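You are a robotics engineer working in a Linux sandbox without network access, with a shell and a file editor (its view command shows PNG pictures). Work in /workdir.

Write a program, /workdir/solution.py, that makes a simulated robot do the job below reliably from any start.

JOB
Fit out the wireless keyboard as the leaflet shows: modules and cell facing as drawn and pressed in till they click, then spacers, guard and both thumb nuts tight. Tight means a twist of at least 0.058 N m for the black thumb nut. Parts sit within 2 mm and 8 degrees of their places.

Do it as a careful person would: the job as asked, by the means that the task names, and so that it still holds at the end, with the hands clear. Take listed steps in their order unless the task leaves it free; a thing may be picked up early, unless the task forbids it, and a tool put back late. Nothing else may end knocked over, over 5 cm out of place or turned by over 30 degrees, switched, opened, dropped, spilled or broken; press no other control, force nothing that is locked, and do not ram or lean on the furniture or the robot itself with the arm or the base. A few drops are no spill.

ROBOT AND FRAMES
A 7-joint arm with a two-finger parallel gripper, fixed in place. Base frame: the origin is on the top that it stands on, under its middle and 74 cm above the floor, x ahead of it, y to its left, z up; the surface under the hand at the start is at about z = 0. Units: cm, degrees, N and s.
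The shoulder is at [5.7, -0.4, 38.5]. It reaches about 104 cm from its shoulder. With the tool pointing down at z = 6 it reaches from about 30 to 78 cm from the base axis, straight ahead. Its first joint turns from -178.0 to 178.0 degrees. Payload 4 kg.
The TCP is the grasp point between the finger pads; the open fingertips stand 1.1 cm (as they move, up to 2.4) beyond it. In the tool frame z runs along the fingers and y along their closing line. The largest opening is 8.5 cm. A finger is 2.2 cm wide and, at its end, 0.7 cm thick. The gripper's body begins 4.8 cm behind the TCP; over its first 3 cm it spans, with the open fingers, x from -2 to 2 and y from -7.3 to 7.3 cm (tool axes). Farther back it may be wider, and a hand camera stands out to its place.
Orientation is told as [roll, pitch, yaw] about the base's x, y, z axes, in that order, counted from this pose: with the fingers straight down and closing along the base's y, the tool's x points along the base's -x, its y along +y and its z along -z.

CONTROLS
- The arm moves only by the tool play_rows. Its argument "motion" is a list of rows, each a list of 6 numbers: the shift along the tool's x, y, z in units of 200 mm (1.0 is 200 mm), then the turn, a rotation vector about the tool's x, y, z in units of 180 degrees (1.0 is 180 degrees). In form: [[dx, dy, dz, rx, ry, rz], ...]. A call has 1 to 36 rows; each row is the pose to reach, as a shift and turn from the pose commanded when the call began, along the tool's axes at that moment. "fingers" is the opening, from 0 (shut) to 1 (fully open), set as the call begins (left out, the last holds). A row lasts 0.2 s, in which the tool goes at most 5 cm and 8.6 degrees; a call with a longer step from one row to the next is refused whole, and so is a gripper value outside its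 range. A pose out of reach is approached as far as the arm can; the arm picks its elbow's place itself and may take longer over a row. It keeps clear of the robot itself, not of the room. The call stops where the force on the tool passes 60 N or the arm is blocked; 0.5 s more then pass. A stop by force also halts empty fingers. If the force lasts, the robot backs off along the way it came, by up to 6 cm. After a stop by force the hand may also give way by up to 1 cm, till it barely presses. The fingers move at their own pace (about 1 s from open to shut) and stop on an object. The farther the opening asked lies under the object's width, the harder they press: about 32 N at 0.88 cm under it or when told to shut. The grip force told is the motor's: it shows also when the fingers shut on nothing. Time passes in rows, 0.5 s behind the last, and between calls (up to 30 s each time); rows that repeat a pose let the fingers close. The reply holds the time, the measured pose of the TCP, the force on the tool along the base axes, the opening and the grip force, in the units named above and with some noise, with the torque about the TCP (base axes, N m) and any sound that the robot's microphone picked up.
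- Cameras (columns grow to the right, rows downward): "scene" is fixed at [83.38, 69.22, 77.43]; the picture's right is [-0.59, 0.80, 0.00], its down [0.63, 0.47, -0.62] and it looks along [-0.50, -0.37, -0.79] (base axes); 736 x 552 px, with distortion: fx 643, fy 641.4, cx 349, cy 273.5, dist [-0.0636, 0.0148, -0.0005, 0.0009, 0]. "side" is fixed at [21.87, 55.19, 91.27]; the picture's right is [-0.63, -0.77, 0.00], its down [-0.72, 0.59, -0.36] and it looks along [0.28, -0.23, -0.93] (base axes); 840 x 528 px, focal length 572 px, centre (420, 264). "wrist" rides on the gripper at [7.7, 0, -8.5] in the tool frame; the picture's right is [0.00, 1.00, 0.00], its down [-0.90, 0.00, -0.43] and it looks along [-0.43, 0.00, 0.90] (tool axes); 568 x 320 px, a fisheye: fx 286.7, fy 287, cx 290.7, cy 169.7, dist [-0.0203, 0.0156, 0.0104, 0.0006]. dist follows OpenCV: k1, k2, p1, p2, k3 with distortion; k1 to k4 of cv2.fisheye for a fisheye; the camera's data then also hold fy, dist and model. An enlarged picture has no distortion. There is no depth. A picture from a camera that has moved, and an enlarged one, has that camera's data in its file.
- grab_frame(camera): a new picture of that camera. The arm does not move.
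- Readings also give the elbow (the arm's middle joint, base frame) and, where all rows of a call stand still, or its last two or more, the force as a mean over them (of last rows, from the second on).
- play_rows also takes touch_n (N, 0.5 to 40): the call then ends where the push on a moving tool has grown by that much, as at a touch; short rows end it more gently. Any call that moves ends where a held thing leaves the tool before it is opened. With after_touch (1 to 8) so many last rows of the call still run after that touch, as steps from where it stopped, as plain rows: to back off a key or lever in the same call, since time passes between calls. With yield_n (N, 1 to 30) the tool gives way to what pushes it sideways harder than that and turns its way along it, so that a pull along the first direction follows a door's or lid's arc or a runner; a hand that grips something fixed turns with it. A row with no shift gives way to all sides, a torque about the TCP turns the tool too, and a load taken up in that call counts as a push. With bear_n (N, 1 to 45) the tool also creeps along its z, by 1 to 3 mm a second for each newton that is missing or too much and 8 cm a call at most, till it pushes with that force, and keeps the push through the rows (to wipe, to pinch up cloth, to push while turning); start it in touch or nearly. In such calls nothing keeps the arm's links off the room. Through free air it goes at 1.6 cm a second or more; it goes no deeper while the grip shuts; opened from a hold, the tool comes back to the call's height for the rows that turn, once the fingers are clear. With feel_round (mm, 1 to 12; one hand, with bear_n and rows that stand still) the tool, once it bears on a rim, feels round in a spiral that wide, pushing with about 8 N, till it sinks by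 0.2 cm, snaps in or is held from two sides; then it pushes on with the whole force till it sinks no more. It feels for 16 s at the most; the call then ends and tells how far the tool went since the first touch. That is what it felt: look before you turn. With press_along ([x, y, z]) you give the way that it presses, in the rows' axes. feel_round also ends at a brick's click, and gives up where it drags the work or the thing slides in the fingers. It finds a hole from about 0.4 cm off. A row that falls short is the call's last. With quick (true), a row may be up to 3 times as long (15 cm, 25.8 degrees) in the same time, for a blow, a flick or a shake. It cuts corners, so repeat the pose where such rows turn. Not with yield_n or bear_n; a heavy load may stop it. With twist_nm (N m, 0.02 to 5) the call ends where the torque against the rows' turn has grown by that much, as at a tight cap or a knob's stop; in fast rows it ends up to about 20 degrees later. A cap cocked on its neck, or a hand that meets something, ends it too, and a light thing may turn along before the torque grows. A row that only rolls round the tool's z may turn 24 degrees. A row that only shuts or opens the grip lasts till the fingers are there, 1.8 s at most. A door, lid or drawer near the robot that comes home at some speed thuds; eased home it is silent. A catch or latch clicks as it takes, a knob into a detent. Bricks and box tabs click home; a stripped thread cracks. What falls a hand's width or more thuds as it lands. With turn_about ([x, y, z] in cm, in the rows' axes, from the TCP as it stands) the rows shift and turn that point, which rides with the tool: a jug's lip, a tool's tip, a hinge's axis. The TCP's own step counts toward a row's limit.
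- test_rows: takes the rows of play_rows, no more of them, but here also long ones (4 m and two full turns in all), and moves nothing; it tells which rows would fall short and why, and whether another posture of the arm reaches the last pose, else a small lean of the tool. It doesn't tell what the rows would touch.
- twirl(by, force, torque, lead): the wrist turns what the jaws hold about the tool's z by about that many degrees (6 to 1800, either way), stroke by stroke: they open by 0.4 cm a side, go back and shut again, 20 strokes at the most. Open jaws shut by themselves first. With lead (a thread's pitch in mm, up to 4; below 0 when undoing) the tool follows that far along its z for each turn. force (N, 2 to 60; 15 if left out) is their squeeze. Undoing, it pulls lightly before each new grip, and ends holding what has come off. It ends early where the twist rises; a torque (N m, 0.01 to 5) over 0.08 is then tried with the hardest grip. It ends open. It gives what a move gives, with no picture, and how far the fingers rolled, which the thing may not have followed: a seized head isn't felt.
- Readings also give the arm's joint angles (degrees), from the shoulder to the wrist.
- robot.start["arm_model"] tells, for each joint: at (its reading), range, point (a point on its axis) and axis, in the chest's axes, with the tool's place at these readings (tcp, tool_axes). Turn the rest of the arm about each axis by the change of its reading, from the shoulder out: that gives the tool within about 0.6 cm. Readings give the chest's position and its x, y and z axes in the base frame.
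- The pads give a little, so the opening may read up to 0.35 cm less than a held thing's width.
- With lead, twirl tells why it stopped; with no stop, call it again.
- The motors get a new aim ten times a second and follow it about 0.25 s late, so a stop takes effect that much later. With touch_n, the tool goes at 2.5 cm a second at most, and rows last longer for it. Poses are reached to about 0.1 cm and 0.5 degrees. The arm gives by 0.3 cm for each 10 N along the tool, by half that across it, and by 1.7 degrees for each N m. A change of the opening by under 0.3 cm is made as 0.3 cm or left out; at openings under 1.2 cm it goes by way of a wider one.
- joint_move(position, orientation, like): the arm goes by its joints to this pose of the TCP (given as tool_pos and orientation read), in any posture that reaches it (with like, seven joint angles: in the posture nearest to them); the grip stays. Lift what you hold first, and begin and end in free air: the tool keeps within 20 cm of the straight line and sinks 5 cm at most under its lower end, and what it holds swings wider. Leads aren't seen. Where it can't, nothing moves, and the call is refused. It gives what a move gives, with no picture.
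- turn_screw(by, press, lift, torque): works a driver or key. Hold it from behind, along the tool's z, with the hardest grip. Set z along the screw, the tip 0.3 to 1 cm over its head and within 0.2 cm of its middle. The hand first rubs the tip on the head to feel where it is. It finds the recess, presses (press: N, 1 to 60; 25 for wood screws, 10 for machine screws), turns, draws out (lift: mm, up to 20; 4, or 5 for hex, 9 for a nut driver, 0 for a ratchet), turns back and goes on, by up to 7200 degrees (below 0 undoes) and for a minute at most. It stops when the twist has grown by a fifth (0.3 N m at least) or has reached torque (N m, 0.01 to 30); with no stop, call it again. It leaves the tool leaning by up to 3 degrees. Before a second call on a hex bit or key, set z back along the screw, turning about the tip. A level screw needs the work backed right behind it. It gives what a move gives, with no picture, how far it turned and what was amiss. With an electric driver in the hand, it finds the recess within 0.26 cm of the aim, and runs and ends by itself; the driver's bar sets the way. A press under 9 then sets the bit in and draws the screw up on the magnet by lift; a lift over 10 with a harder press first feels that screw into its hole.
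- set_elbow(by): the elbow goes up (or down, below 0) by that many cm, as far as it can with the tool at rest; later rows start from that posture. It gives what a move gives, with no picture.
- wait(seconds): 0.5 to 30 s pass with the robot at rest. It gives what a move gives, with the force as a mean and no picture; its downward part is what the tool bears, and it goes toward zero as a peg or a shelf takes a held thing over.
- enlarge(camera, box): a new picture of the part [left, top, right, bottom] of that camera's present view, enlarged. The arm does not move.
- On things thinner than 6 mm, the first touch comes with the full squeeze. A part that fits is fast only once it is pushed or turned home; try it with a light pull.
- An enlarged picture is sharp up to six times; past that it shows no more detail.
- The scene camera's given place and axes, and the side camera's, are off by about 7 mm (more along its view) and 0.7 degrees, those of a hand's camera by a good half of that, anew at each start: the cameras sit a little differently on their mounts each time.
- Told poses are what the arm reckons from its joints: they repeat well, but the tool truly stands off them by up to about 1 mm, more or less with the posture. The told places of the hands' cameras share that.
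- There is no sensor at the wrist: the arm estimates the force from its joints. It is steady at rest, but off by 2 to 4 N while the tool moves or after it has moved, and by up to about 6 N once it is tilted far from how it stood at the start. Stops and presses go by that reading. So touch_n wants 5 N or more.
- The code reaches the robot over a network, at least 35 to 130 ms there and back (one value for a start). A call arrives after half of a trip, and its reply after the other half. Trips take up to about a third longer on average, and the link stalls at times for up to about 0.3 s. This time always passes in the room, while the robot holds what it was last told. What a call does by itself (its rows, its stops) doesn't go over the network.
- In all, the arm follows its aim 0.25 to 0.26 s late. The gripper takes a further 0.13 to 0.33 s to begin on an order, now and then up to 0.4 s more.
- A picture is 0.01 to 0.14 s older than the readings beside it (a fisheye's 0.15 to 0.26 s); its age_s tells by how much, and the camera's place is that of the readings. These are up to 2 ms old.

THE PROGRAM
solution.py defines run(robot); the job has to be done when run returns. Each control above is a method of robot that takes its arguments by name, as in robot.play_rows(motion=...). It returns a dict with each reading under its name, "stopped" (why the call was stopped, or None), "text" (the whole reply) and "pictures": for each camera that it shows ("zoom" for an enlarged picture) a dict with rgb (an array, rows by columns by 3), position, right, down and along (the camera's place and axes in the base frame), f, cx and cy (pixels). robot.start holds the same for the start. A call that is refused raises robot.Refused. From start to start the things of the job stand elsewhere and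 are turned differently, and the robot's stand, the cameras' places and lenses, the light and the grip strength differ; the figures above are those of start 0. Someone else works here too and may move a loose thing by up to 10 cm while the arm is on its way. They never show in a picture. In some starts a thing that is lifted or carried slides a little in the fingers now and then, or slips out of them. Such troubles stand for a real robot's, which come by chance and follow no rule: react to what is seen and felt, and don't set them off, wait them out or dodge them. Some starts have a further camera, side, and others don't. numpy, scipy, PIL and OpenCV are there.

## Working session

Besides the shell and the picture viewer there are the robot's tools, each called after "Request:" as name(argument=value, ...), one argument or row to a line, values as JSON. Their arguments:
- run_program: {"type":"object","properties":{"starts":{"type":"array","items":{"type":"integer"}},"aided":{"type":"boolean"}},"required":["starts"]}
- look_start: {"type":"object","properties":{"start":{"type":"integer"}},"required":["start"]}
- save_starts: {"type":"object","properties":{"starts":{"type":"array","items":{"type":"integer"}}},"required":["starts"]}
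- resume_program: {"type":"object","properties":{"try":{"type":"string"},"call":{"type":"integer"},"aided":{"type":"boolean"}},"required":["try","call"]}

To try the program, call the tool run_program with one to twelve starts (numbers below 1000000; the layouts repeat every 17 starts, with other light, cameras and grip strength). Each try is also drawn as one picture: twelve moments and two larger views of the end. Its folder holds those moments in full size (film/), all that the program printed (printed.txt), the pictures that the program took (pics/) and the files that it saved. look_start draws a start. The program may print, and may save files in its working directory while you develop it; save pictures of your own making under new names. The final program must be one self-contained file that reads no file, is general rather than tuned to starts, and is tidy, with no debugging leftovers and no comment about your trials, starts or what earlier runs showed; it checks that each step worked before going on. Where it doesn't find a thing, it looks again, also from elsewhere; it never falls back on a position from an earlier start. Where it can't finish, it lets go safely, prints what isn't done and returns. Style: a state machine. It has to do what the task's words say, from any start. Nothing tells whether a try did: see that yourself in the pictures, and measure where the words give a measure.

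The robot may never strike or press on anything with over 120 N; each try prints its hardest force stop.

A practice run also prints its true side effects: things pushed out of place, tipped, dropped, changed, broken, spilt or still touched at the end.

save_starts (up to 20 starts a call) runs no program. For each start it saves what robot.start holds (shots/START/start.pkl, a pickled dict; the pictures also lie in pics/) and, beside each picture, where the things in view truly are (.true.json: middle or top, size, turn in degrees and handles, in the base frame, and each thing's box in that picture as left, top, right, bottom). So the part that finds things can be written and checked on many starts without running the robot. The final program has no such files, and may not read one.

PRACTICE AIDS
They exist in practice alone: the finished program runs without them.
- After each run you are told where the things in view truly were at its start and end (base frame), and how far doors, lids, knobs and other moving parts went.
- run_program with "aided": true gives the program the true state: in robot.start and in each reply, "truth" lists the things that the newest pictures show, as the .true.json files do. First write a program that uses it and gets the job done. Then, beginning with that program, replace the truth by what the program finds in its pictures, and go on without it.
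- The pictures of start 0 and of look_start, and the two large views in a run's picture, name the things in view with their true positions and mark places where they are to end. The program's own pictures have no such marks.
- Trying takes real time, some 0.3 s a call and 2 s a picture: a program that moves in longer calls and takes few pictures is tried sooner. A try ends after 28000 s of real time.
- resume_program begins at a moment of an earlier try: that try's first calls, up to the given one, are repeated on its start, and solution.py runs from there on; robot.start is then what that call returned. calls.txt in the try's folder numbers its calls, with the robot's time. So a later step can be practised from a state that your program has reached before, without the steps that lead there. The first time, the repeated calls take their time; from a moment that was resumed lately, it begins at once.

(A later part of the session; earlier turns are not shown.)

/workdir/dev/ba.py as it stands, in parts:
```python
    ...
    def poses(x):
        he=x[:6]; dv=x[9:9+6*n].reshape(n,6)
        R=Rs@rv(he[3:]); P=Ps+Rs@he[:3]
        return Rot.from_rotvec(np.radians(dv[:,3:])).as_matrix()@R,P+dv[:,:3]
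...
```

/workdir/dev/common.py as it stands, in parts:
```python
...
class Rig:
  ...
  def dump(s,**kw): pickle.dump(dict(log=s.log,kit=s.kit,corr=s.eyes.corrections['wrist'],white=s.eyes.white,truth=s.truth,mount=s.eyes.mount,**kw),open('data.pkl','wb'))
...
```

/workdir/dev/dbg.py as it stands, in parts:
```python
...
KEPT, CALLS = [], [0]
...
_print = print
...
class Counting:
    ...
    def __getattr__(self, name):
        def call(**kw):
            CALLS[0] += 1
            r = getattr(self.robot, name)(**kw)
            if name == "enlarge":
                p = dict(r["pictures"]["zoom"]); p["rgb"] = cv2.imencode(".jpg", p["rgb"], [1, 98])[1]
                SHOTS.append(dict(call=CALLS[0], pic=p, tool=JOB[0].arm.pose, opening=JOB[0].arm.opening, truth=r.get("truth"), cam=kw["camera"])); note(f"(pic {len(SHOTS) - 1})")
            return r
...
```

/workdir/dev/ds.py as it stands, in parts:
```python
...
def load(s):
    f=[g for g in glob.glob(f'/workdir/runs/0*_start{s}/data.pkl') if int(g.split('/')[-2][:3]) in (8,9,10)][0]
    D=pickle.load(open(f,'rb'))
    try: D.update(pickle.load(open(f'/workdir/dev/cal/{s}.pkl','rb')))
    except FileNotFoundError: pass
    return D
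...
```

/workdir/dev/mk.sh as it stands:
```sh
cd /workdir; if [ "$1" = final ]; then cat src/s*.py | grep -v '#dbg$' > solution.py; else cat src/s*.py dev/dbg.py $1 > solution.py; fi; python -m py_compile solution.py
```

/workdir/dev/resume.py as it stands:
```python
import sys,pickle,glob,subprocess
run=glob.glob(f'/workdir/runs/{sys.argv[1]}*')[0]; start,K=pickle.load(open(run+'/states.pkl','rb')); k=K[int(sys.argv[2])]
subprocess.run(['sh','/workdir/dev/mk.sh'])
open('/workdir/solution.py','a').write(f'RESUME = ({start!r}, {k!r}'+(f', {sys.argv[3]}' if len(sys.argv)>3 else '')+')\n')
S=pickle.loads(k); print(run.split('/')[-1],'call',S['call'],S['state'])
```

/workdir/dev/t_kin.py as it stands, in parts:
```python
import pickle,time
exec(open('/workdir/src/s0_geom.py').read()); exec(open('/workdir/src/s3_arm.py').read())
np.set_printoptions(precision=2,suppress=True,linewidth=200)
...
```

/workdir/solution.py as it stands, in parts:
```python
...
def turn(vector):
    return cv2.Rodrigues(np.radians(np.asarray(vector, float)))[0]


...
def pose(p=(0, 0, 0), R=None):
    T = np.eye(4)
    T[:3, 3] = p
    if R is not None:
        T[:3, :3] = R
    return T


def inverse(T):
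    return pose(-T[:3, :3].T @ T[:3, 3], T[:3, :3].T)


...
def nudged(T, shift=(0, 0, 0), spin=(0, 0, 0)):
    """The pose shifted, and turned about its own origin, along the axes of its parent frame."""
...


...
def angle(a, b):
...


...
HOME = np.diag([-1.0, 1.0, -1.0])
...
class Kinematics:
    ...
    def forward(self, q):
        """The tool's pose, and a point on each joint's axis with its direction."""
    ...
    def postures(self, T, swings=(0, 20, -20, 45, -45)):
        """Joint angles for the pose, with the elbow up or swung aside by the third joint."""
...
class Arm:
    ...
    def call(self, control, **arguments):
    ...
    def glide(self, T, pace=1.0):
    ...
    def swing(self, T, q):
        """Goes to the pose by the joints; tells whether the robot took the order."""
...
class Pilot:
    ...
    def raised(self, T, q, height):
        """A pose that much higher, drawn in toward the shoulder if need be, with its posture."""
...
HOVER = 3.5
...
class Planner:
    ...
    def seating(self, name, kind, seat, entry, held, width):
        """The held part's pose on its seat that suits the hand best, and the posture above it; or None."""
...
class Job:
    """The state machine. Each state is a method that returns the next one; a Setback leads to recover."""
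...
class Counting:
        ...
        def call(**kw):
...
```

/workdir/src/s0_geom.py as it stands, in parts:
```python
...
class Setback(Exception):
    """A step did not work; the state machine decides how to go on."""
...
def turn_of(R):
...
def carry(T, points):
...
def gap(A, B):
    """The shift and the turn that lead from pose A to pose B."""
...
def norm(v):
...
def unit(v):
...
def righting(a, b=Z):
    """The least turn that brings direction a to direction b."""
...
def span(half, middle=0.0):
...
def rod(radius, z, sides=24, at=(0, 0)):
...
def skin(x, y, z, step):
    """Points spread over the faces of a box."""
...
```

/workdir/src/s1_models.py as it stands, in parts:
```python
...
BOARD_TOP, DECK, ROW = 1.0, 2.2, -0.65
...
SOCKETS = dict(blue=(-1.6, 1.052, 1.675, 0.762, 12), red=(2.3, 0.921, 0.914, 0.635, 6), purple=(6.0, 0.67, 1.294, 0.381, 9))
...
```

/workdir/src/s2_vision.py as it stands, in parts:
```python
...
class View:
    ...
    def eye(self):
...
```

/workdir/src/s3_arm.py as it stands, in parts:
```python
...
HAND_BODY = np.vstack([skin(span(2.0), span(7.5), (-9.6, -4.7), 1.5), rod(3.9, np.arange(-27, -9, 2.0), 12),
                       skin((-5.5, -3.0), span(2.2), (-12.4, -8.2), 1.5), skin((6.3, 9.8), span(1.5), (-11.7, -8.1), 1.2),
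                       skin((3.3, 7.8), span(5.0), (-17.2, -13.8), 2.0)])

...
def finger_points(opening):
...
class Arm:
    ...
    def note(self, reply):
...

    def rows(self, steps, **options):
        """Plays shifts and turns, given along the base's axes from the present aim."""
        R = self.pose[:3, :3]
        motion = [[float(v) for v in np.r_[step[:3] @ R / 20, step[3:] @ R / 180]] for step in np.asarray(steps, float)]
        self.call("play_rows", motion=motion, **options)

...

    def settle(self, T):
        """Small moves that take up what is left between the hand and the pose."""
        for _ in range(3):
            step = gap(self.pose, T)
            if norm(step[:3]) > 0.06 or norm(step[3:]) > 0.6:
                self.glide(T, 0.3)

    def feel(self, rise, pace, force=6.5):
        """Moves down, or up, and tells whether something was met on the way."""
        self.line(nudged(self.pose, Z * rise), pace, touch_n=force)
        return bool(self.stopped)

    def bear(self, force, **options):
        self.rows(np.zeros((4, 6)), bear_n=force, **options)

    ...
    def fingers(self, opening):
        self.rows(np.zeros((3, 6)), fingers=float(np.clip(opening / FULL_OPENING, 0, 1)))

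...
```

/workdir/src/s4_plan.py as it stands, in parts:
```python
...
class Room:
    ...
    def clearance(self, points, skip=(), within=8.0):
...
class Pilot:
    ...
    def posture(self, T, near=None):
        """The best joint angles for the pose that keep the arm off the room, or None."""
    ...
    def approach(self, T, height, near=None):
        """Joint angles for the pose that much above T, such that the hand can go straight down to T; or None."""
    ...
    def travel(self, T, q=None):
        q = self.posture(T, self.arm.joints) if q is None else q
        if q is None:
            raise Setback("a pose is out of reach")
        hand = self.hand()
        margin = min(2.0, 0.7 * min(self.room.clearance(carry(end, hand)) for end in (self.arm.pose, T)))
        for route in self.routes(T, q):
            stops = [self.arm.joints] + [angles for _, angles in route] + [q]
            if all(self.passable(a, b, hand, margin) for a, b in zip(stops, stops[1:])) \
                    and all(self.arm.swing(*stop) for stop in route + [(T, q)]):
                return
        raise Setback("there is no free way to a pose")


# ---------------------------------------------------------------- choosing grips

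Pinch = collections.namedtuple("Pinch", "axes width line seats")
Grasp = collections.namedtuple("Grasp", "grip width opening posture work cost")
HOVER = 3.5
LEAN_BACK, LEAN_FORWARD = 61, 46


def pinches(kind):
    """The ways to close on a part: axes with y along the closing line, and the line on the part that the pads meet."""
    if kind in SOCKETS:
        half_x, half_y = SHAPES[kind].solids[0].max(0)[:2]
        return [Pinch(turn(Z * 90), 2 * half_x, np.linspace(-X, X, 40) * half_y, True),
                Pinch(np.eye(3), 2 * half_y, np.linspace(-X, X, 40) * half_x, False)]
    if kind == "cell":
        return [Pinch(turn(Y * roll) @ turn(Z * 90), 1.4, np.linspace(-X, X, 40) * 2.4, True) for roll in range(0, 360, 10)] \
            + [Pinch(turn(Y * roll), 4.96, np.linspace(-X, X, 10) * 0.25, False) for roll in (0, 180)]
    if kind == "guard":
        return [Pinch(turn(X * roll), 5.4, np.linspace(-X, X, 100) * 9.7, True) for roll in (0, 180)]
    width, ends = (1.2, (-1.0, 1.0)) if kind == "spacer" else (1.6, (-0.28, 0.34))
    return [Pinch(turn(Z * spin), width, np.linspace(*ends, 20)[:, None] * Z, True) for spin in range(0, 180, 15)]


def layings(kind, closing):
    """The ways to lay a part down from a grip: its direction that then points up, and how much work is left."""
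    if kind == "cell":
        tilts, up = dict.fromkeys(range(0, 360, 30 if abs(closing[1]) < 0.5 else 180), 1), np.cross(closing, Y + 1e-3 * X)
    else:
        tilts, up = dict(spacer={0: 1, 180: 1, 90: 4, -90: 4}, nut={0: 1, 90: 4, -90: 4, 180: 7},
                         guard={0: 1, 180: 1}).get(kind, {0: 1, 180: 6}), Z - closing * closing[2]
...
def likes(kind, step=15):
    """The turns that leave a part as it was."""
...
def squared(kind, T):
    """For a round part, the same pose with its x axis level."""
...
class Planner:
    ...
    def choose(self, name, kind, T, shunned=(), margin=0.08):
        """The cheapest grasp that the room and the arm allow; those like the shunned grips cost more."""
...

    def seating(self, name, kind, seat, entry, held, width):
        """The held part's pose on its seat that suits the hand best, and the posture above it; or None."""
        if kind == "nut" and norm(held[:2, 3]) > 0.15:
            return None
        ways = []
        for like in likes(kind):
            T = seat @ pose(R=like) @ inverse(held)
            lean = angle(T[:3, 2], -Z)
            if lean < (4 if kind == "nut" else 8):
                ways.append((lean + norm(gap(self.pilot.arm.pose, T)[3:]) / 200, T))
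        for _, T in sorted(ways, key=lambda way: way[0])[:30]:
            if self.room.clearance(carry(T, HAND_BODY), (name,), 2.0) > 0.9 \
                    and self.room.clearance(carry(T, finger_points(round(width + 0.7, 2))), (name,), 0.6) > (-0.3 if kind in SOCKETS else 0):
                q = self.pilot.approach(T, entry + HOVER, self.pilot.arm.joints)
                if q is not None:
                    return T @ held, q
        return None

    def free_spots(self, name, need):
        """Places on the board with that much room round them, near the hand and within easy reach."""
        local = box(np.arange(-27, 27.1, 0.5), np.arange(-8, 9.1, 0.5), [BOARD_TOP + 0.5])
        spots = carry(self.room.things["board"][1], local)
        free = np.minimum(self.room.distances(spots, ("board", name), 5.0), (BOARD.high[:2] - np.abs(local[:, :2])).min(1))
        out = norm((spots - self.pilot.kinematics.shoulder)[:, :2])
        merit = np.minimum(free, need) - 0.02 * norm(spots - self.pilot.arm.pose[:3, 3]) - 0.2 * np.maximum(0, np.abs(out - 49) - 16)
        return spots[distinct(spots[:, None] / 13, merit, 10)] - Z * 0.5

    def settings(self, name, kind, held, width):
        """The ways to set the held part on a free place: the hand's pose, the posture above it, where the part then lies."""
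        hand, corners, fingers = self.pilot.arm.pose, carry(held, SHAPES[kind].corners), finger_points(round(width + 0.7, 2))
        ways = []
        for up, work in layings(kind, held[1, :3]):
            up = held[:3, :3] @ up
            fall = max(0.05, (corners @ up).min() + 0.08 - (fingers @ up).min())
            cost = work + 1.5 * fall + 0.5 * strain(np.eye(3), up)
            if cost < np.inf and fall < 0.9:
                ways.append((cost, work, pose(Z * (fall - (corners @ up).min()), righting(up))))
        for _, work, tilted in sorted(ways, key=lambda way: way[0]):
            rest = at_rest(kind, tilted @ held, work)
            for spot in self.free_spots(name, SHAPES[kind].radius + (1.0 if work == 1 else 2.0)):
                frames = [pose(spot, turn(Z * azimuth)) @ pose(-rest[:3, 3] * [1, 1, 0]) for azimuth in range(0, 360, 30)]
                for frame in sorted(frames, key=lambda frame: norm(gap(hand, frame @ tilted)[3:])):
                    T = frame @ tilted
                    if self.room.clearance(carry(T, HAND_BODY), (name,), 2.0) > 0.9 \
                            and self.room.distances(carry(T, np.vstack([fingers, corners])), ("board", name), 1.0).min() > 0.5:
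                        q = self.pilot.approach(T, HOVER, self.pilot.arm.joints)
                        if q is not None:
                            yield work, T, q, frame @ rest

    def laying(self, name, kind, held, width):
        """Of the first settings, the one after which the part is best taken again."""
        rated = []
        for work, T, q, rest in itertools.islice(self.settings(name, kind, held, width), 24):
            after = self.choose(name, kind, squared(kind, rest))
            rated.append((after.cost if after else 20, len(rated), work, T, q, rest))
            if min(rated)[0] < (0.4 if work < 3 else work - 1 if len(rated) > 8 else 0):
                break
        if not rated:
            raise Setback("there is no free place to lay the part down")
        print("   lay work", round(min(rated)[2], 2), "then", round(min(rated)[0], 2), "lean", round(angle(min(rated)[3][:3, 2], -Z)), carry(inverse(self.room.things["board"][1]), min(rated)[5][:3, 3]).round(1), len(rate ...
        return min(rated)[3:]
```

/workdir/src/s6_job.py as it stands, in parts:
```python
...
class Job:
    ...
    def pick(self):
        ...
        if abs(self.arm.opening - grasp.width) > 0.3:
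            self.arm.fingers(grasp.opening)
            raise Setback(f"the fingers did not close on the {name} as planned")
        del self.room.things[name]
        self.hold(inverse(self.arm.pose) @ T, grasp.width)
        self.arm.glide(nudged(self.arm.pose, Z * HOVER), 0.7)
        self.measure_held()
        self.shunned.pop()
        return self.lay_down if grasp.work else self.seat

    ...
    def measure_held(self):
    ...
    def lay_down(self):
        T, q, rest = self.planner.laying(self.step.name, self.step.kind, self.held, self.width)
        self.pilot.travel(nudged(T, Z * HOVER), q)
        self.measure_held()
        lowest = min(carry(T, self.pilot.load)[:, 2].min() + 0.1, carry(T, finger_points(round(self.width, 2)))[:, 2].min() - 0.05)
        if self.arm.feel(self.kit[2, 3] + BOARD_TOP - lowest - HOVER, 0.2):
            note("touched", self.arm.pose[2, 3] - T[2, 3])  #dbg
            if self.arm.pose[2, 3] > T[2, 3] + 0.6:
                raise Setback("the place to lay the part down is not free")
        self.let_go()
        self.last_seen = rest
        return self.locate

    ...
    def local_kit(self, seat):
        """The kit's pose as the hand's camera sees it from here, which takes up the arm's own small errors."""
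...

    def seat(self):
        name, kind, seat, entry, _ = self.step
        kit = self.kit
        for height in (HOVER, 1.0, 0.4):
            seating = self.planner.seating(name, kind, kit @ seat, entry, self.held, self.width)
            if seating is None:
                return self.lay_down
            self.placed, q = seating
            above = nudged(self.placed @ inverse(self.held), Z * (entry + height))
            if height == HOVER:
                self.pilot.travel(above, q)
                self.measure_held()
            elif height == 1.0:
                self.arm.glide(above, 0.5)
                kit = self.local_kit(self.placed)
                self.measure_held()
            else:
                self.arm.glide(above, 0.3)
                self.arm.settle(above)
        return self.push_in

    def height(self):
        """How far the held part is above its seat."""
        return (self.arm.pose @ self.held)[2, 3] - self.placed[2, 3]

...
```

```bash
cd /workdir; sed -n '16,40p' runs/015_start16/log.txt | cut -c1-330; wc -l runs/015_start16/calls.txt
```

```text
   grasp width 1.8 open 2.9 lean 0 work 0.0 cost 0.17 (pic 32)
   hover support 0.95 [-0.02  0.04  0.02 -0.03 -0.13  0.  ]
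   shut 1.79 22.9 (pic 33)
   held support 0.95 [ 0.01 -0.02 -0.    0.28 -0.24 -0.37]
   == [5] call 111 seat blue module t=209
!!     joint_move was refused: it found no way there; nothing moved
!!     joint_move was refused: it found no way there; nothing moved
!!     joint_move was refused: it found no way there; nothing moved
!!     joint_move was refused: it found no way there; nothing moved
!!     joint_move was refused: it found no way there; nothing moved
!! seat: there is no free way to a pose
   == [6] call 120 recover blue module t=216
   == [7] call 120 lay_down blue module t=216
!!    lay work 1 then 0.01 lean 0 [-14.    1.    1.9] 1
!!     joint_move was refused: it found no way there; nothing moved
!!     joint_move was refused: it found no way there; nothing moved
!!     joint_move was refused: it found no way there; nothing moved
!!     joint_move was refused: it found no way there; nothing moved
!! lay_down: there is no free way to a pose
   == [8] call 125 recover blue module t=219
   == [9] call 125 lay_down blue module t=219
!!    lay work 1 then 0.01 lean 0 [-14.    1.    1.9] 1
!!     joint_move was refused: it found no way there; nothing moved
!!     joint_move was refused: it found no way there; nothing moved
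!! lay_down: there is no free way to a pose
121 runs/015_start16/calls.txt
```

```bash
cd /workdir; tail -13 runs/015_start16/calls.txt | head -6; python - <<'EOF'
def sub(path, old, new):
    s=open(path).read(); assert s.count(old)==1,(path,old,s.count(old)); open(path,'w').write(s.replace(old,new))
sub('dev/dbg.py','''            CALLS[0] += 1
            r = getattr(self.robot, name)(**kw)
''','''            r = getattr(self.robot, name)(**kw)
            CALLS[0] += 1
''')
EOF
python dev/resume.py 015_start16 5; cat >> solution.py <<'EOF'
def exp(job):
    a=job.arm; name,kind,seat,entry,_=job.step
    P,q=job.planner.seating(name,kind,job.kit@seat,entry,job.held,job.width); T=nudged(P@inverse(job.held),Z*(entry+HOVER))
    _print(a.pose[:3,3],a.joints,T[:3,3],q)
    H=a.pose.copy()
    def go(label,T,q):
        ok=a.swing(T,q); _print(label,T[:3,3],q,ok,a.joints); return ok
    go('direct',T,q)
    for h in (1,2,4,6,9):
        for r in job.pilot.raised(T,q,h): 
            if go(f'arrive+{h}',*r): break
        else: continue
        break
    go('then direct',T,q)
    for h in (8,6,4,2,1,0):
        go(f'down {h}',nudged(T,Z*h),q)
Job.seat=exp
EOF
```

```text
109 207.5 s play_rows
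110 208.6 s wait
111 208.6 s enlarge
112 211.8 s joint_move
113 212.7 s joint_move
114 215.0 s joint_move
015_start16 call 111 seat
```

Request:
resume_program(
  try="015_start16",
  call=111,
)

```text
start 16: the program ran to its end; ended at 210 s after 13 calls; force stops 0; side effects: wb controller is still touched; picture: runs/016_start16/film.png
truly, at the start (base frame, cm): clear guard plate middle [42.2, 21.4, 1.9], turned 45.0 degrees; brass spacer middle [53.8, 31.3, 2.0], turned 65.0 degrees; brass spacer middle [62.5, 27.9, 2.0], turned 46.0 degrees; blue controller module middle [36.8, -2.0, 1.6], turned 94.0 degrees; red radio module middle [41.8, -4.7, 1.6], turned -50.0 degrees; purple display module middle [33.7, -7.8, 1.6], turned 166.0 degrees; green cell middle [45.9, -0.8, 1.7], turned -124.0 degrees; black thumb nut middle [67.7, 24.8, 1.7], turned -55.0 degrees; black thumb nut middle [54.4, 37.5, 1.7], turned -10.0 degrees; leaflet middle [26.3, 29.9, 13.3], turned 45.0 degrees; green kit board middle [48.2, 15.4, 1.0], turned 45.0 degrees; wireless keyboard middle [51.2, 12.5, 3.0], turned 45.0 degrees
truly, at the end (base frame, cm): clear guard plate middle [42.2, 21.4, 1.9], turned 45.0 degrees; brass spacer middle [53.8, 31.3, 2.0], turned 65.0 degrees; brass spacer middle [62.5, 27.9, 2.0], turned 46.0 degrees; blue controller module middle [36.7, -2.0, 5.2], turned 94.0 degrees; red radio module middle [41.8, -4.7, 1.6], turned -50.0 degrees; purple display module middle [33.7, -7.8, 1.6], turned 166.0 degrees; green cell middle [45.9, -0.8, 1.7], turned -124.0 degrees; black thumb nut middle [67.7, 24.8, 1.7], turned -55.0 degrees; black thumb nut middle [54.4, 37.5, 1.7], turned -10.0 degrees; wireless keyboard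 middle [51.2, 12.5, 3.0], turned 45.0 degrees; green kit board middle [48.2, 15.4, 1.0], turned 45.0 degrees; leaflet middle [26.3, 29.9, 13.3], turned 45.0 degrees; green plug middle [9.2, -28.3, 0.5], turned 45.0 degrees; green cable middle [12.5, -38.7, 0.3]
[37.05 -1.98  7.68] [ -18.7   44.1  -20.1  132.2 -111.2  -14.8  -60.2] [47.75 13.68  9.48] [ 17.64  44.65   0.   108.27  -0.89  26.99 117.97]
direct [47.75 13.68  9.48] [ 17.64  44.65   0.   108.27  -0.89  26.99 117.97] False [ -18.7   44.1  -20.1  132.2 -111.2  -14.8  -60.2]
arrive+1 [47.75 13.68 10.48] [ 17.64  43.38   0.   108.15  -0.85  28.37 117.92] False [ -18.7   44.1  -20.1  132.2 -111.2  -14.8  -60.2]
arrive+2 [47.75 13.68 11.48] [ 17.64  42.13   0.   108.    -0.82  29.78 117.88] False [ -18.7   44.1  -20.1  132.2 -111.2  -14.8  -60.2]
arrive+4 [47.75 13.68 13.48] [ 17.64  39.69   0.   107.55  -0.75  32.67 117.8 ] False [ -18.7   44.1  -20.1  132.2 -111.2  -14.8  -60.2]
arrive+6 [47.75 13.68 15.48] [ 17.64  37.33   0.   106.92  -0.69  35.66 117.73] False [ -18.7   44.1  -20.1  132.2 -111.2  -14.8  -60.2]
arrive+9 [47.75 13.68 18.48] [ 17.64  33.98   0.   105.64  -0.63  40.29 117.65] False [ -18.7   44.1  -20.1  132.2 -111.2  -14.8  -60.2]
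then direct [47.75 13.68  9.48] [ 17.64  44.65   0.   108.27  -0.89  26.99 117.97] False [ -18.7   44.1  -20.1  132.2 -111.2  -14.8  -60.2]
down 8 [47.75 13.68 17.48] [ 17.64  44.65   0.   108.27  -0.89  26.99 117.97] False [ -18.7   44.1  -20.1  132.2 -111.2  -14.8  -60.2]
down 6 [47.75 13.68 15.48] [ 17.64  44.65   0.   108.27  -0.89  26.99 117.97] False [ -18.7   44.1  -20.1  132.2 -111.2  -14.8  -60.2]
down 4 [47.75 13.68 13.48] [ 17.64  44.65   0.   108.27  -0.89  26.99 117.97] False [ -18.7   44.1  -20.1  132.2 -111.2  -14.8  -60.2]
down 2 [47.75 13.68 11.48] [ 17.64  44.65   0.   108.27  -0.89  26.99 117.97] False [ -18.7   44.1  -20.1  132.2 -111.2  -14.8  -60.2]
down 1 [47.75 13.68 10.48] [ 17.64  44.65   0.   108.27  -0.89  26.99 117.97] False [ -18.7   44.1  -20.1  132.2 -111.2  -14.8  -60.2]
down 0 [47.75 13.68  9.48] [ 17.64  44.65   0.   108.27  -0.89  26.99 117.97] False [ -18.7   44.1  -20.1  132.2 -111.2  -14.8  -60.2]
```

```bash
cd /workdir; python dev/resume.py 015_start16 5; cat >> solution.py <<'EOF'
def exp(job):
    a=job.arm; name,kind,seat,entry,_=job.step; K=job.pilot.kinematics
    P,q=job.planner.seating(name,kind,job.kit@seat,entry,job.held,job.width); T=nudged(P@inverse(job.held),Z*(entry+HOVER))
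    H=a.pose.copy(); q0=a.joints.copy()
    def go(label,T,q):
        q1=a.joints.copy(); tilt=max(angle(K.forward(q1+(q-q1)*s)[0][:3,2],-Z) for s in np.linspace(0,1,21)); t=a.reply['t']
        ok=a.swing(T,q); _print(label,ok,q.round(),'tilt',round(tilt),a.joints.round(),round(a.reply['t']-t,1)); 
        if ok: 
            if not a.swing(H,q0): _print('  no way back')
    for q in K.postures(H): go('same pose',H,q)
    U=pose(T[:3,3],H[:3,:3])
    for q in K.postures(U,(0,-20)): go('shift',U,q)
    for q in K.postures(T): go('goal',T,q)
    o=Rotation.from_matrix(T[:3, :3] @ HOME).as_euler("xyz", degrees=True)
    try: a.call('joint_move',position=T[:3,3].tolist(),orientation=o.tolist()); _print('free',a.joints,a.reply['text'][-300:])
    except Refusal as e: _print(e)
Job.seat=exp
EOF
```

```text
015_start16 call 111 seat
```

Request:
resume_program(
  try="015_start16",
  call=111,
)

```text
start 16: the program ran to its end; ended at 243 s after 28 calls; force stops 0; side effects: wb controller is still touched; picture: runs/017_start16/film.png
truly, at the start (base frame, cm): clear guard plate middle [42.2, 21.4, 1.9], turned 45.0 degrees; brass spacer middle [53.8, 31.3, 2.0], turned 65.0 degrees; brass spacer middle [62.5, 27.9, 2.0], turned 46.0 degrees; blue controller module middle [36.8, -2.0, 1.6], turned 94.0 degrees; red radio module middle [41.8, -4.7, 1.6], turned -50.0 degrees; purple display module middle [33.7, -7.8, 1.6], turned 166.0 degrees; green cell middle [45.9, -0.8, 1.7], turned -124.0 degrees; black thumb nut middle [67.7, 24.8, 1.7], turned -55.0 degrees; black thumb nut middle [54.4, 37.5, 1.7], turned -10.0 degrees; leaflet middle [26.3, 29.9, 13.3], turned 45.0 degrees; green kit board middle [48.2, 15.4, 1.0], turned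 45.0 degrees; wireless keyboard middle [51.2, 12.5, 3.0], turned 45.0 degrees
truly, at the end (base frame, cm): clear guard plate middle [42.2, 21.4, 1.9], turned 45.0 degrees; brass spacer middle [53.8, 31.3, 2.0], turned 65.0 degrees; brass spacer middle [62.5, 27.9, 2.0], turned 46.0 degrees; blue controller module middle [47.5, 13.9, 7.1], turned 45.0 degrees; red radio module middle [41.8, -4.7, 1.6], turned -50.0 degrees; purple display module middle [33.7, -7.8, 1.6], turned 166.0 degrees; green cell middle [45.9, -0.8, 1.7], turned -124.0 degrees; black thumb nut middle [67.7, 24.8, 1.7], turned -55.0 degrees; black thumb nut middle [54.4, 37.5, 1.7], turned -10.0 degrees; wireless keyboard middle [51.2, 12.5, 3.0], turned 45.0 degrees; green kit board middle [48.2, 15.4, 1.0], turned 45.0 degrees; leaflet middle [26.3, 29.9, 13.3], turned 45.0 degrees
  -60.] 0.0
same pose False [  11.   43.   20.  133.  -67.   15. -105.] tilt 4 [ -19.   44.  -20.  132. -111.  -15.  -60.] 0.0
same pose False [ 11.  43.  20. 133. 113. -15.  75.] tilt 19 [ -19.   44.  -20.  132. -111.  -15.  -60.] 0.0
same pose False [-19.  44. -20. 132.  68.  15. 120.] tilt 15 [ -19.   44.  -20.  132. -111.  -15.  -60.] 0.0
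same pose True [ -19.   44.  -20.  132. -112.  -15.  -60.] tilt 0 [ -19.   44.  -20.  132. -111.  -15.  -60.] 1.2
same pose True [ 28.  50.  45. 134. -81.  33. -92.] tilt 2 [ 27.  49.  44. 134. -81.  32. -92.] 3.7
same pose False [ 28.  50.  45. 134.  99. -33.  88.] tilt 27 [ -18.   44.  -20.  132. -112.  -15.  -60.] 0.0
same pose False [-36.  53. -45. 132.  83.  35. 107.] tilt 27 [ -18.   44.  -20.  132. -112.  -15.  -60.] 0.0
same pose True [-36.  53. -45. 132. -97. -35. -73.] tilt 2 [-34.  52. -42. 132. -99. -32. -72.] 1.9
shift False [ 18.  45.   0. 108.  -0.  27. 166.] tilt 17 [ -18.   44.  -19.  132. -111.  -14.  -61.] 0.0
shift False [  4.  47. -20. 108.  29.  30. 139.] tilt 22 [ -18.   44.  -19.  132. -111.  -14.  -61.] 0.0
shift True [   4.   47.  -20.  108. -151.  -30.  -41.] tilt 3 [   4.   47.  -21.  108. -148.  -31.  -43.] 2.8
goal False [ 18.  45.   0. 108.  -1.  27. 118.] tilt 17 [ -19.   44.  -20.  132. -111.  -14.  -60.] 0.0
goal False [ 31.  46.  20. 109. -30.  31. 144.] tilt 14 [ -19.   44.  -20.  132. -111.  -14.  -60.] 0.0
goal False [ 31.  46.  20. 109. 150. -31. -36.] tilt 37 [ -19.   44.  -20.  132. -111.  -14.  -60.] 0.0
goal False [  4.  47. -20. 108.  29.  30.  91.] tilt 22 [ -19.   44.  -20.  132. -111.  -14.  -60.] 0.0
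goal True [   4.   47.  -20.  108. -151.  -30.  -89.] tilt 3 [   3.   47.  -21.  108. -150.  -30.  -90.] 3.3
goal False [ 47.  52.  45. 109. -56.  43. 166.] tilt 11 [ -18.   44.  -20.  132. -112.  -14.  -60.] 0.0
goal False [ 47.  52.  45. 109. 124. -43. -14.] tilt 41 [ -18.   44.  -20.  132. -112.  -14.  -60.] 0.0
goal False [-11.  55. -45. 107.  57.  43.  68.] tilt 31 [ -18.   44.  -20.  132. -112.  -14.  -60.] 0.0
goal True [ -11.   55.  -45.  107. -123.  -43. -112.] tilt 2 [ -10.   54.  -43.  107. -124.  -42. -111.] 3.6
free [  -2.5   49.7  -30.9  107.3 -137.7  -34.9 -100.5] 0.2, 0.3, -45.1]
force: [-0.4, 0.1, -1.0]
ft_torque: [-0.06, -0.11, -0.21]
opening: 1.79
grasp_force: 22.7
joint angles: [-2.5, 49.7, -30.9, 107.3, -137.7, -34.9, -100.5]
elbow: [37.78, -1.99, 65.92]
chest position: [-0.02, 0.01, 38.48]
chest axes: [[1.0, 0.0, 0.0], [0.0, 1.0, 0.0], [0.0, 0.0, 1.0]]
```

```bash
cd /workdir; python dev/resume.py 015_start16 5; cat >> solution.py <<'EOF'
def exp(job):
    a=job.arm; name,kind,seat,entry,_=job.step; K=job.pilot.kinematics
    a.glide(nudged(a.pose,Z*8))
    H=a.pose.copy(); q0=a.joints.copy()
    def go(label,T,q,back=True):
        q1=a.joints.copy(); P=a.pose.copy(); tilts=[round(angle(K.forward(q1+(q-q1)*s)[0][:3,2],-Z)) for s in np.linspace(0,1,5)]; t=a.reply['t']
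        ok=a.swing(T,q); _print(label,ok,q.round(),'tilt',tilts,round(a.reply['t']-t,1)); 
        if ok and back: 
            if not a.swing(P,q1): _print('  no way back')
    for lean in (5,15,40,-20):
        T=H@pose(R=turn(Y*lean)); Q=sorted(K.postures(T),key=lambda q:abs(q-q0).max())
        if Q: go(f'lean {lean}',T,Q[0])
    P,q=job.planner.seating(name,kind,job.kit@seat,entry,job.held,job.width); q[1]-=8
    for n in (2,4):
        for s in range(1,n+1): m=q0+(q-q0)*s/n; go(f'{s}/{n}',K.forward(m)[0],m,False)
        for s in range(n-1,-1,-1): m=q0+(q-q0)*s/n; go(f'back {s}/{n}',K.forward(m)[0],m,False)
    r=job.arm.robot.test_rows(motion=[[0,0,0,0,0,0.5],[0,0,0,0,0,1.0],[0,0,0,0,0,1.5]]); _print(r.keys(),r['text'])
Job.seat=exp
EOF
```

```text
015_start16 call 111 seat
```

Request:
resume_program(
  try="015_start16",
  call=111,
)

```text
start 16: the program ran to its end; ended at 232 s after 20 calls; force stops 0; side effects: wb controller is still touched; picture: runs/018_start16/film.png
truly, at the start (base frame, cm): clear guard plate middle [42.2, 21.4, 1.9], turned 45.0 degrees; brass spacer middle [53.8, 31.3, 2.0], turned 65.0 degrees; brass spacer middle [62.5, 27.9, 2.0], turned 46.0 degrees; blue controller module middle [36.8, -2.0, 1.6], turned 94.0 degrees; red radio module middle [41.8, -4.7, 1.6], turned -50.0 degrees; purple display module middle [33.7, -7.8, 1.6], turned 166.0 degrees; green cell middle [45.9, -0.8, 1.7], turned -124.0 degrees; black thumb nut middle [67.7, 24.8, 1.7], turned -55.0 degrees; black thumb nut middle [54.4, 37.5, 1.7], turned -10.0 degrees; leaflet middle [26.3, 29.9, 13.3], turned 45.0 degrees; green kit board middle [48.2, 15.4, 1.0], turned 45.0 degrees; wireless keyboard middle [51.2, 12.5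, 3.0], turned 45.0 degrees
truly, at the end (base frame, cm): clear guard plate middle [42.2, 21.4, 1.9], turned 45.0 degrees; brass spacer middle [53.8, 31.3, 2.0], turned 65.0 degrees; brass spacer middle [62.5, 27.9, 2.0], turned 46.0 degrees; blue controller module middle [36.7, -2.1, 13.2], turned 94.0 degrees; red radio module middle [41.8, -4.7, 1.6], turned -50.0 degrees; purple display module middle [33.7, -7.8, 1.6], turned 166.0 degrees; green cell middle [45.9, -0.8, 1.7], turned -124.0 degrees; black thumb nut middle [67.7, 24.8, 1.7], turned -55.0 degrees; black thumb nut middle [54.4, 37.5, 1.7], turned -10.0 degrees; wireless keyboard middle [51.2, 12.5, 3.0], turned 45.0 degrees; green kit board middle [48.2, 15.4, 1.0], turned 45.0 degrees; leaflet middle [26.3, 29.9, 13.3], turned 45.0 degrees; green plug middle [9.2, -28.3, 0.5], turned 45.0 degrees
lean 5 True [ -35.   39.  -45.  125. -137.  -40.  -37.] tilt [0, 1, 2, 4, 5] 1.2
lean 15 True [ -33.   44.  -45.  115. -143.  -53.  -31.] tilt [0, 3, 7, 11, 15] 1.9
lean 40 True [ -13.   53.  -20.   93. -165.  -77.  -10.] tilt [0, 10, 20, 30, 40] 3.1
1/2 False [ -9.  36. -21. 119. -67.  -2.  39.] tilt [0, 11, 20, 27, 29] 0.0
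2/2 False [ 18.  37.   0. 108.  -1.  27. 118.] tilt [0, 20, 29, 24, 8] 0.0
back 1/2 False [ -9.  36. -21. 119. -67.  -2.  39.] tilt [0, 11, 20, 27, 29] 0.0
back 0/2 True [ -35.   35.  -42.  130. -133.  -32.  -40.] tilt [0, 0, 0, 0, 0] 1.1
1/4 True [ -22.   35.  -32.  124. -100.  -17.   -1.] tilt [0, 6, 11, 16, 20] 2.7
2/4 False [ -9.  36. -21. 119. -67.  -2.  39.] tilt [20, 24, 27, 28, 29] 0.0
3/4 False [  5.  36. -10. 114. -34.  12.  78.] tilt [20, 27, 29, 29, 24] 0.0
4/4 False [ 18.  37.   0. 108.  -1.  27. 118.] tilt [20, 29, 29, 21, 8] 0.0
back 3/4 False [  5.  36. -10. 114. -34.  12.  78.] tilt [20, 27, 29, 29, 24] 0.0
back 2/4 False [ -9.  36. -21. 119. -67.  -2.  39.] tilt [20, 24, 27, 28, 29] 0.0
back 1/4 True [ -22.   35.  -32.  124. -100.  -17.   -1.] tilt [20, 20, 20, 20, 20] 1.3
back 0/4 True [ -35.   35.  -42.  130. -133.  -32.  -40.] tilt [20, 16, 11, 6, 0] 2.8
dict_keys(['stopped', 'text', 'would fall short', 'pictures']) would fall short: row 3 (row 3: joint 5, 7 at its end (1 is at the shoulder); short by 0.2 cm and 91.0 degrees; another posture of the arm reaches the last pose)
```

```bash
cd /workdir; cat > dev/ed.py <<'EOF'
def sub(path, old, new):
    path='/workdir/'+path; s=open(path).read(); assert s.count(old)==1,(path,old,s.count(old)); open(path,'w').write(s.replace(old,new))
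def cut(path, a, b, new):
    path='/workdir/'+path; s=open(path).read(); assert s.count(a)==1,(a,s.count(a)); i=s.index(a); j=s.index(b,i) if b else len(s); open(path,'w').write(s[:i]+new+s[j:])
G,M,V,A,P,E,J=['src/'+n for n in ('s0_geom.py','s1_models.py','s2_vision.py','s3_arm.py','s4_plan.py','s5_eyes.py','s6_job.py')]
EOF
python - <<'EOF'
exec(open('/workdir/dev/ed.py').read())
cut(A,'    def rows(self','    def settle','''    def motion(self, poses):
        """The rows that lead through the poses; their turns count on past a half turn."""
        rows, spin = [], np.zeros(3)
        for T in poses:
            step = gap(np.eye(4), inverse(self.pose) @ T)
            spin = min((step[3:], step[3:] - 360 * unit(step[3:])), key=lambda option: norm(option - spin))
            rows.append(np.r_[step[:3] / 20, spin / 180].tolist())
        return rows

    def reaches(self, poses):
        """Whether the arm could go through the poses from its present posture."""
        try:
            reply = self.robot.test_rows(motion=self.motion(poses))  #dbg
            note("test", len(poses), repr(reply["would fall short"])[:150])  #dbg
            return "row" not in str(reply["would fall short"])  #dbg
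            return "row" not in str(self.robot.test_rows(motion=self.motion(poses))["would fall short"])
        except self.robot.Refused:
            return False

    def play(self, poses, **options):
        self.call("play_rows", motion=self.motion(poses), **options)

    def line(self, T, pace):
        """Poses on the straight way to T, at most pace apart."""
        step = gap(self.pose, T)
        count = int(np.clip(np.ceil(max(norm(step[:3]) / pace, norm(step[3:]) / 5)), 1, 35))
        return [nudged(self.pose, step[:3] * share, step[3:] * share) for share in np.arange(1, count + 1) / count] + [T]

    def trace(self, poses):
        for first in range(0, len(poses), 24):
            self.play(poses[first:first + 24])
            if self.stopped:
                raise Setback(self.stopped)
        if norm(gap(self.pose, poses[-1]) * [1, 1, 1, 0.2, 0.2, 0.2]) > 0.8:
            raise Setback("the hand did not arrive")

    def glide(self, T, pace=1.0):
        self.trace(self.line(T, pace))

''')
sub(A,'''        self.line(nudged(self.pose, Z * rise), pace, touch_n=force)''','''        self.play(self.line(nudged(self.pose, Z * rise), pace), touch_n=force)''')
sub(A,'''self.rows(np.zeros((4, 6)), bear_n=force, **options)''','''self.play([self.pose] * 4, bear_n=force, **options)''')
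sub(A,'''self.rows(np.zeros((3, 6)), fingers=''','''self.play([self.pose] * 3, fingers=''')
sub(A,'''skin((3.3, 7.8), span(5.0), (-17.2, -13.8), 2.0)])''','''skin((3.3, 7.8), span(5.0), (-17.2, -13.8), 2.0), rod(5.5, (-29, -32, -35), 12)])''')

sub(P,'''        raise Setback("there is no free way to a pose")
''','''        raise Setback("there is no free way to a pose")

    def gates(self, a, b):
        """The points beside the keyboard by which to go from a to b, so that nothing is carried over the keys."""
        kit = self.room.things["keyboard"][1]
        sides = [np.sign(x) * (abs(x) > 11.5) for x in carry(inverse(kit), [a, b])[:, 0]]
        return [carry(kit, [14 * side, ROW + 1.5, 0]) for side in sides if side and sides[0] != sides[1]]

    def way(self, T, depth):
        """Poses along which a held part can be carried to T, from where it can go down by depth; or None."""
        here, hand = self.arm.pose, self.hand()
        margin = min(1.5, 0.7 * min(self.room.clearance(carry(end, hand)) for end in (here, T)))
        tilt = turn_of(righting(T[2, :3], here[2, :3]))
        yaw = turn_of(T[:3, :3] @ turn(-tilt) @ here[:3, :3].T)[2]
        points = self.gates(here[:3, 3], T[:3, 3]) + [T[:3, 3]]
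        for spin in (yaw, yaw - 360 * np.sign(yaw)):
            tests = 0
            for lift, rise_first, slow_turn in itertools.product((0, 1.5, 4, 8, 14), (0, 1), (0, 1)):
                top = max(here[2, 3], T[2, 3]) + lift
                stops = [here[:3, 3]] + [np.r_[point[:2], top] for point in [here[:3, 3]] * rise_first + points] + [T[:3, 3]]
                shares = np.r_[np.zeros(1 + rise_first), np.linspace(1 / len(points) if slow_turn else 1, 1, len(points)), 1]
                path = []
                for a, b, before, after in zip(stops, stops[1:], shares, shares[1:]):
                    count = int(np.ceil(max(norm(b - a) / 2, (after - before) * (abs(spin) + norm(tilt)) / 7)))
                    path += [pose(point, turn(Z * spin * share) @ here[:3, :3] @ turn(tilt * share)) for point, share in
                             zip(np.linspace(a, b, count + 1)[1:], np.linspace(before, after, count + 1)[1:])]
                if tests < 3 and all(self.room.clearance(carry(S, hand), within=2.0) > margin for S in path):
                    tests += 1
                    if self.arm.reaches(path[::len(path) // 33 + 1] + [T, nudged(T, -Z * depth)]):
                        return path + [T]
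        return None
''')
cut(P,'    def seating(self','    def free_spots','''    def seatings(self, name, kind, seat, held, width):
        """The held part's poses on its seat that leave room for the hand, the handiest first."""
        ways = []
        for like in likes(kind) if kind != "nut" or norm(held[:2, 3]) < 0.15 else ():
            T = seat @ pose(R=like) @ inverse(held)
            lean = angle(T[:3, 2], -Z)
            if lean < (4 if kind == "nut" else 8):
                ways.append((lean + norm(gap(self.pilot.arm.pose, T)[3:]) / 200, T))
        fingers = finger_points(round(width + 0.7, 2))
        return [T @ held for _, T in sorted(ways, key=lambda way: way[0]) if self.room.clearance(carry(T, HAND_BODY), (name,), 2.0) > 0.9
                and self.room.clearance(carry(T, fingers), (name,), 0.6) > (-0.3 if kind in SOCKETS else 0)]

''')
sub(P,'''"""The ways to set the held part on a free place: the hand's pose, the posture above it, where the part then lies."""''','''"""The ways to set the held part on a free place: the work then left, the hand's pose, and where the part comes to lie."""''')
sub(P,'''                        q = self.pilot.approach(T, HOVER, self.pilot.arm.joints)
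                        if q is not None:
                            yield work, T, q, frame @ rest
''','''                        if self.pilot.posture(T) is not None:
                            yield work, T, frame @ rest
''')
cut(P,'    def laying(self',None,'''    def laying(self, name, kind, held, width):
        """A setting after which the part is easily taken again: the way to above it, the hand's pose, and the part's."""
        settings = self.settings(name, kind, held, width)
        for _ in range(8):
            rated = []
            for work, T, rest in itertools.islice(settings, 12):
                after = self.choose(name, kind, squared(kind, rest))
                rated.append((after.cost if after else 20, T, rest))
                if rated[-1][0] < 0.4:
                    break
            for cost, T, rest in sorted(rated, key=lambda entry: entry[0])[:4]:
                way = cost < (0.8 if work < 3 else work) and self.pilot.way(nudged(T, Z * HOVER), HOVER)
                if way:
                    note(f"lay work {work:.1f} then {cost:.2f} lean {angle(T[:3, 2], -Z):.0f}", carry(inverse(self.room.things["board"][1]), rest[:3, 3]), len(rated))  #dbg
                    return way, T, rest
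        for _, T, rest in itertools.islice(self.settings(name, kind, held, width), 0, 400, 5):
            way = self.pilot.way(nudged(T, Z * HOVER), HOVER)
            if way:
                return way, T, rest
        raise Setback("there is no free place to lay the part down")
''')
sub(J,'''        T, q, rest = self.planner.laying(self.step.name, self.step.kind, self.held, self.width)
        self.pilot.travel(nudged(T, Z * HOVER), q)
''','''        way, T, rest = self.planner.laying(self.step.name, self.step.kind, self.held, self.width)
        self.arm.trace(way)
''')
cut(J,'    def seat(self','    def height(self','''    def over_seat(self, seat, height):
        """The hand's pose with the held part that far above its entry to the seat."""
        return nudged(seat @ inverse(self.held), Z * (self.step.entry + height))

    def bring(self):
        name, kind, seat, entry, _ = self.step
        for self.placed in self.planner.seatings(name, kind, self.kit @ seat, self.held, self.width)[:12]:
            way = self.pilot.way(self.over_seat(self.placed, HOVER), HOVER + entry)
            if way:
                self.arm.trace(way)
                return self.line_up
        return self.lay_down

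    def line_up(self):
        name, kind, seat, _, _ = self.step
        kit = self.kit
        for height in (1.0, 0.4):
            kit = kit if height == 1.0 else self.local_kit(self.placed)
            self.measure_held()
            seatings = self.planner.seatings(name, kind, kit @ seat, self.held, self.width)
            if not seatings or norm(gap(self.arm.pose, self.over_seat(seatings[0], 0))[3:]) > 20:
                raise Setback(f"the {name} has slid in the fingers")
            self.placed = seatings[0]
            self.arm.glide(self.over_seat(self.placed, height), height / 2)
        self.arm.settle(self.over_seat(self.placed, 0.4))
        return self.push_in

''')
sub(J,'return self.lay_down if grasp.work else self.seat','return self.lay_down if grasp.work else self.bring')
EOF
python - <<'EOF'
import pickle
f='/workdir/runs/015_start16/states.pkl'; s,K=pickle.load(open(f,'rb')); S=pickle.loads(K[5]); S['state']='bring'; K[5]=pickle.dumps(S); pickle.dump((s,K),open(f,'wb'))
EOF
sed -i 's/            CALLS\[0\] += 1/            CALLS[0] += 1/' dev/dbg.py; python dev/resume.py 015_start16 5
```

```text
015_start16 call 111 bring
```

Request:
resume_program(
  try="015_start16",
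  call=111,
)

```text
start 16: the program crashed; ended at 209 s after 1 calls; force stops 0; side effects: wb controller is still touched; picture: runs/019_start16/film.png
truly, at the start (base frame, cm): clear guard plate middle [42.2, 21.4, 1.9], turned 45.0 degrees; brass spacer middle [53.8, 31.3, 2.0], turned 65.0 degrees; brass spacer middle [62.5, 27.9, 2.0], turned 46.0 degrees; blue controller module middle [36.8, -2.0, 1.6], turned 94.0 degrees; red radio module middle [41.8, -4.7, 1.6], turned -50.0 degrees; purple display module middle [33.7, -7.8, 1.6], turned 166.0 degrees; green cell middle [45.9, -0.8, 1.7], turned -124.0 degrees; black thumb nut middle [67.7, 24.8, 1.7], turned -55.0 degrees; black thumb nut middle [54.4, 37.5, 1.7], turned -10.0 degrees; leaflet middle [26.3, 29.9, 13.3], turned 45.0 degrees; green kit board middle [48.2, 15.4, 1.0], turned 45.0 degrees; wireless keyboard middle [51.2, 12.5, 3.0], turned 45.0 degrees
truly, at the end (base frame, cm): clear guard plate middle [42.2, 21.4, 1.9], turned 45.0 degrees; brass spacer middle [53.8, 31.3, 2.0], turned 65.0 degrees; brass spacer middle [62.5, 27.9, 2.0], turned 46.0 degrees; blue controller module middle [36.7, -2.0, 5.2], turned 94.0 degrees; red radio module middle [41.8, -4.7, 1.6], turned -50.0 degrees; purple display module middle [33.7, -7.8, 1.6], turned 166.0 degrees; green cell middle [45.9, -0.8, 1.7], turned -124.0 degrees; black thumb nut middle [67.7, 24.8, 1.7], turned -55.0 degrees; black thumb nut middle [54.4, 37.5, 1.7], turned -10.0 degrees; wireless keyboard middle [51.2, 12.5, 3.0], turned 45.0 degrees; green kit board middle [48.2, 15.4, 1.0], turned 45.0 degrees; leaflet middle [26.3, 29.9, 13.3], turned 45.0 degrees; green plug middle [9.2,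 -28.3, 0.5], turned 45.0 degrees; green cable middle [12.5, -38.7, 0.3]
Traceback (most recent call last):
  File "solution.py", line 1804, in run
    job.run()
    ~~~~~~~^^
  File "solution.py", line 1440, in run
    state = state()
  File "solution.py", line 1611, in bring
    way = self.pilot.way(self.over_seat(self.placed, HOVER), HOVER + entry)
  File "solution.py", line 966, in way
    if self.arm.reaches(path[::len(path) // 33 + 1] + [T, nudged(T, -Z * depth)]):
       ~~~~~~~~~~~~~~~~^^^^^^^^^^^^^^^^^^^^^^^^^^^^^^^^^^^^^^^^^^^^^^^^^^^^^^^^^^
  File "solution.py", line 757, in reaches
    note("test", len(poses), repr(reply["would fall short"])[:150])  #dbg
                                  ~~~~~^^^^^^^^^^^^^^^^^^^^
KeyError: 'would fall short'
```

```bash
cd /workdir; python - <<'EOF'
exec(open('/workdir/dev/ed.py').read())
cut(A,'            reply = self.robot.test_rows','        except self.robot.Refused:\n            return False','''            reply = self.robot.test_rows(motion=self.motion(poses))
            if reply.get("would fall short") or not hasattr(self, "shown"): self.shown = note("test", len(poses), reply["text"][:150])  #dbg
            return not reply.get("would fall short")
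''')
EOF
python dev/resume.py 015_start16 5
```

```text
015_start16 call 111 bring
```

Request:
resume_program(
  try="015_start16",
  call=111,
)

```text
start 16: the program ran to its end; ended at 1033 s after 294 calls; force stops 0; side effects: none; picture: runs/020_start16/film.png
truly, at the start (base frame, cm): clear guard plate middle [42.2, 21.4, 1.9], turned 45.0 degrees; brass spacer middle [53.8, 31.3, 2.0], turned 65.0 degrees; brass spacer middle [62.5, 27.9, 2.0], turned 46.0 degrees; blue controller module middle [36.8, -2.0, 1.6], turned 94.0 degrees; red radio module middle [41.8, -4.7, 1.6], turned -50.0 degrees; purple display module middle [33.7, -7.8, 1.6], turned 166.0 degrees; green cell middle [45.9, -0.8, 1.7], turned -124.0 degrees; black thumb nut middle [67.7, 24.8, 1.7], turned -55.0 degrees; black thumb nut middle [54.4, 37.5, 1.7], turned -10.0 degrees; leaflet middle [26.3, 29.9, 13.3], turned 45.0 degrees; green kit board middle [48.2, 15.4, 1.0], turned 45.0 degrees; wireless keyboard middle [51.2, 12.5, 3.0], turned 45.0 degrees
truly, at the end (base frame, cm): clear guard plate middle [48.6, 15.0, 4.3], turned 45.0 degrees; brass spacer middle [55.3, 21.7, 3.2], turned 73.0 degrees; brass spacer middle [42.0, 8.3, 3.2], turned 45.0 degrees; blue controller module middle [47.5, 13.9, 3.0], turned 45.0 degrees; red radio module middle [50.3, 16.6, 2.9], turned 45.0 degrees; purple display module middle [52.9, 19.2, 2.9], turned 45.0 degrees; green cell middle [44.5, 10.9, 3.1], turned 45.0 degrees; black thumb nut middle [42.0, 8.3, 5.1], turned -99.0 degrees; black thumb nut middle [55.3, 21.6, 5.1], turned -46.0 degrees; wireless keyboard middle [51.2, 12.5, 3.0], turned 45.0 degrees; green kit board middle [48.2,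 15.4, 1.0], turned 45.0 degrees; leaflet middle [26.3, 29.9, 13.3], turned 45.0 degrees
check: the cell does not look seated
check: the right spacer does not look seated
The keyboard is fitted out.
```

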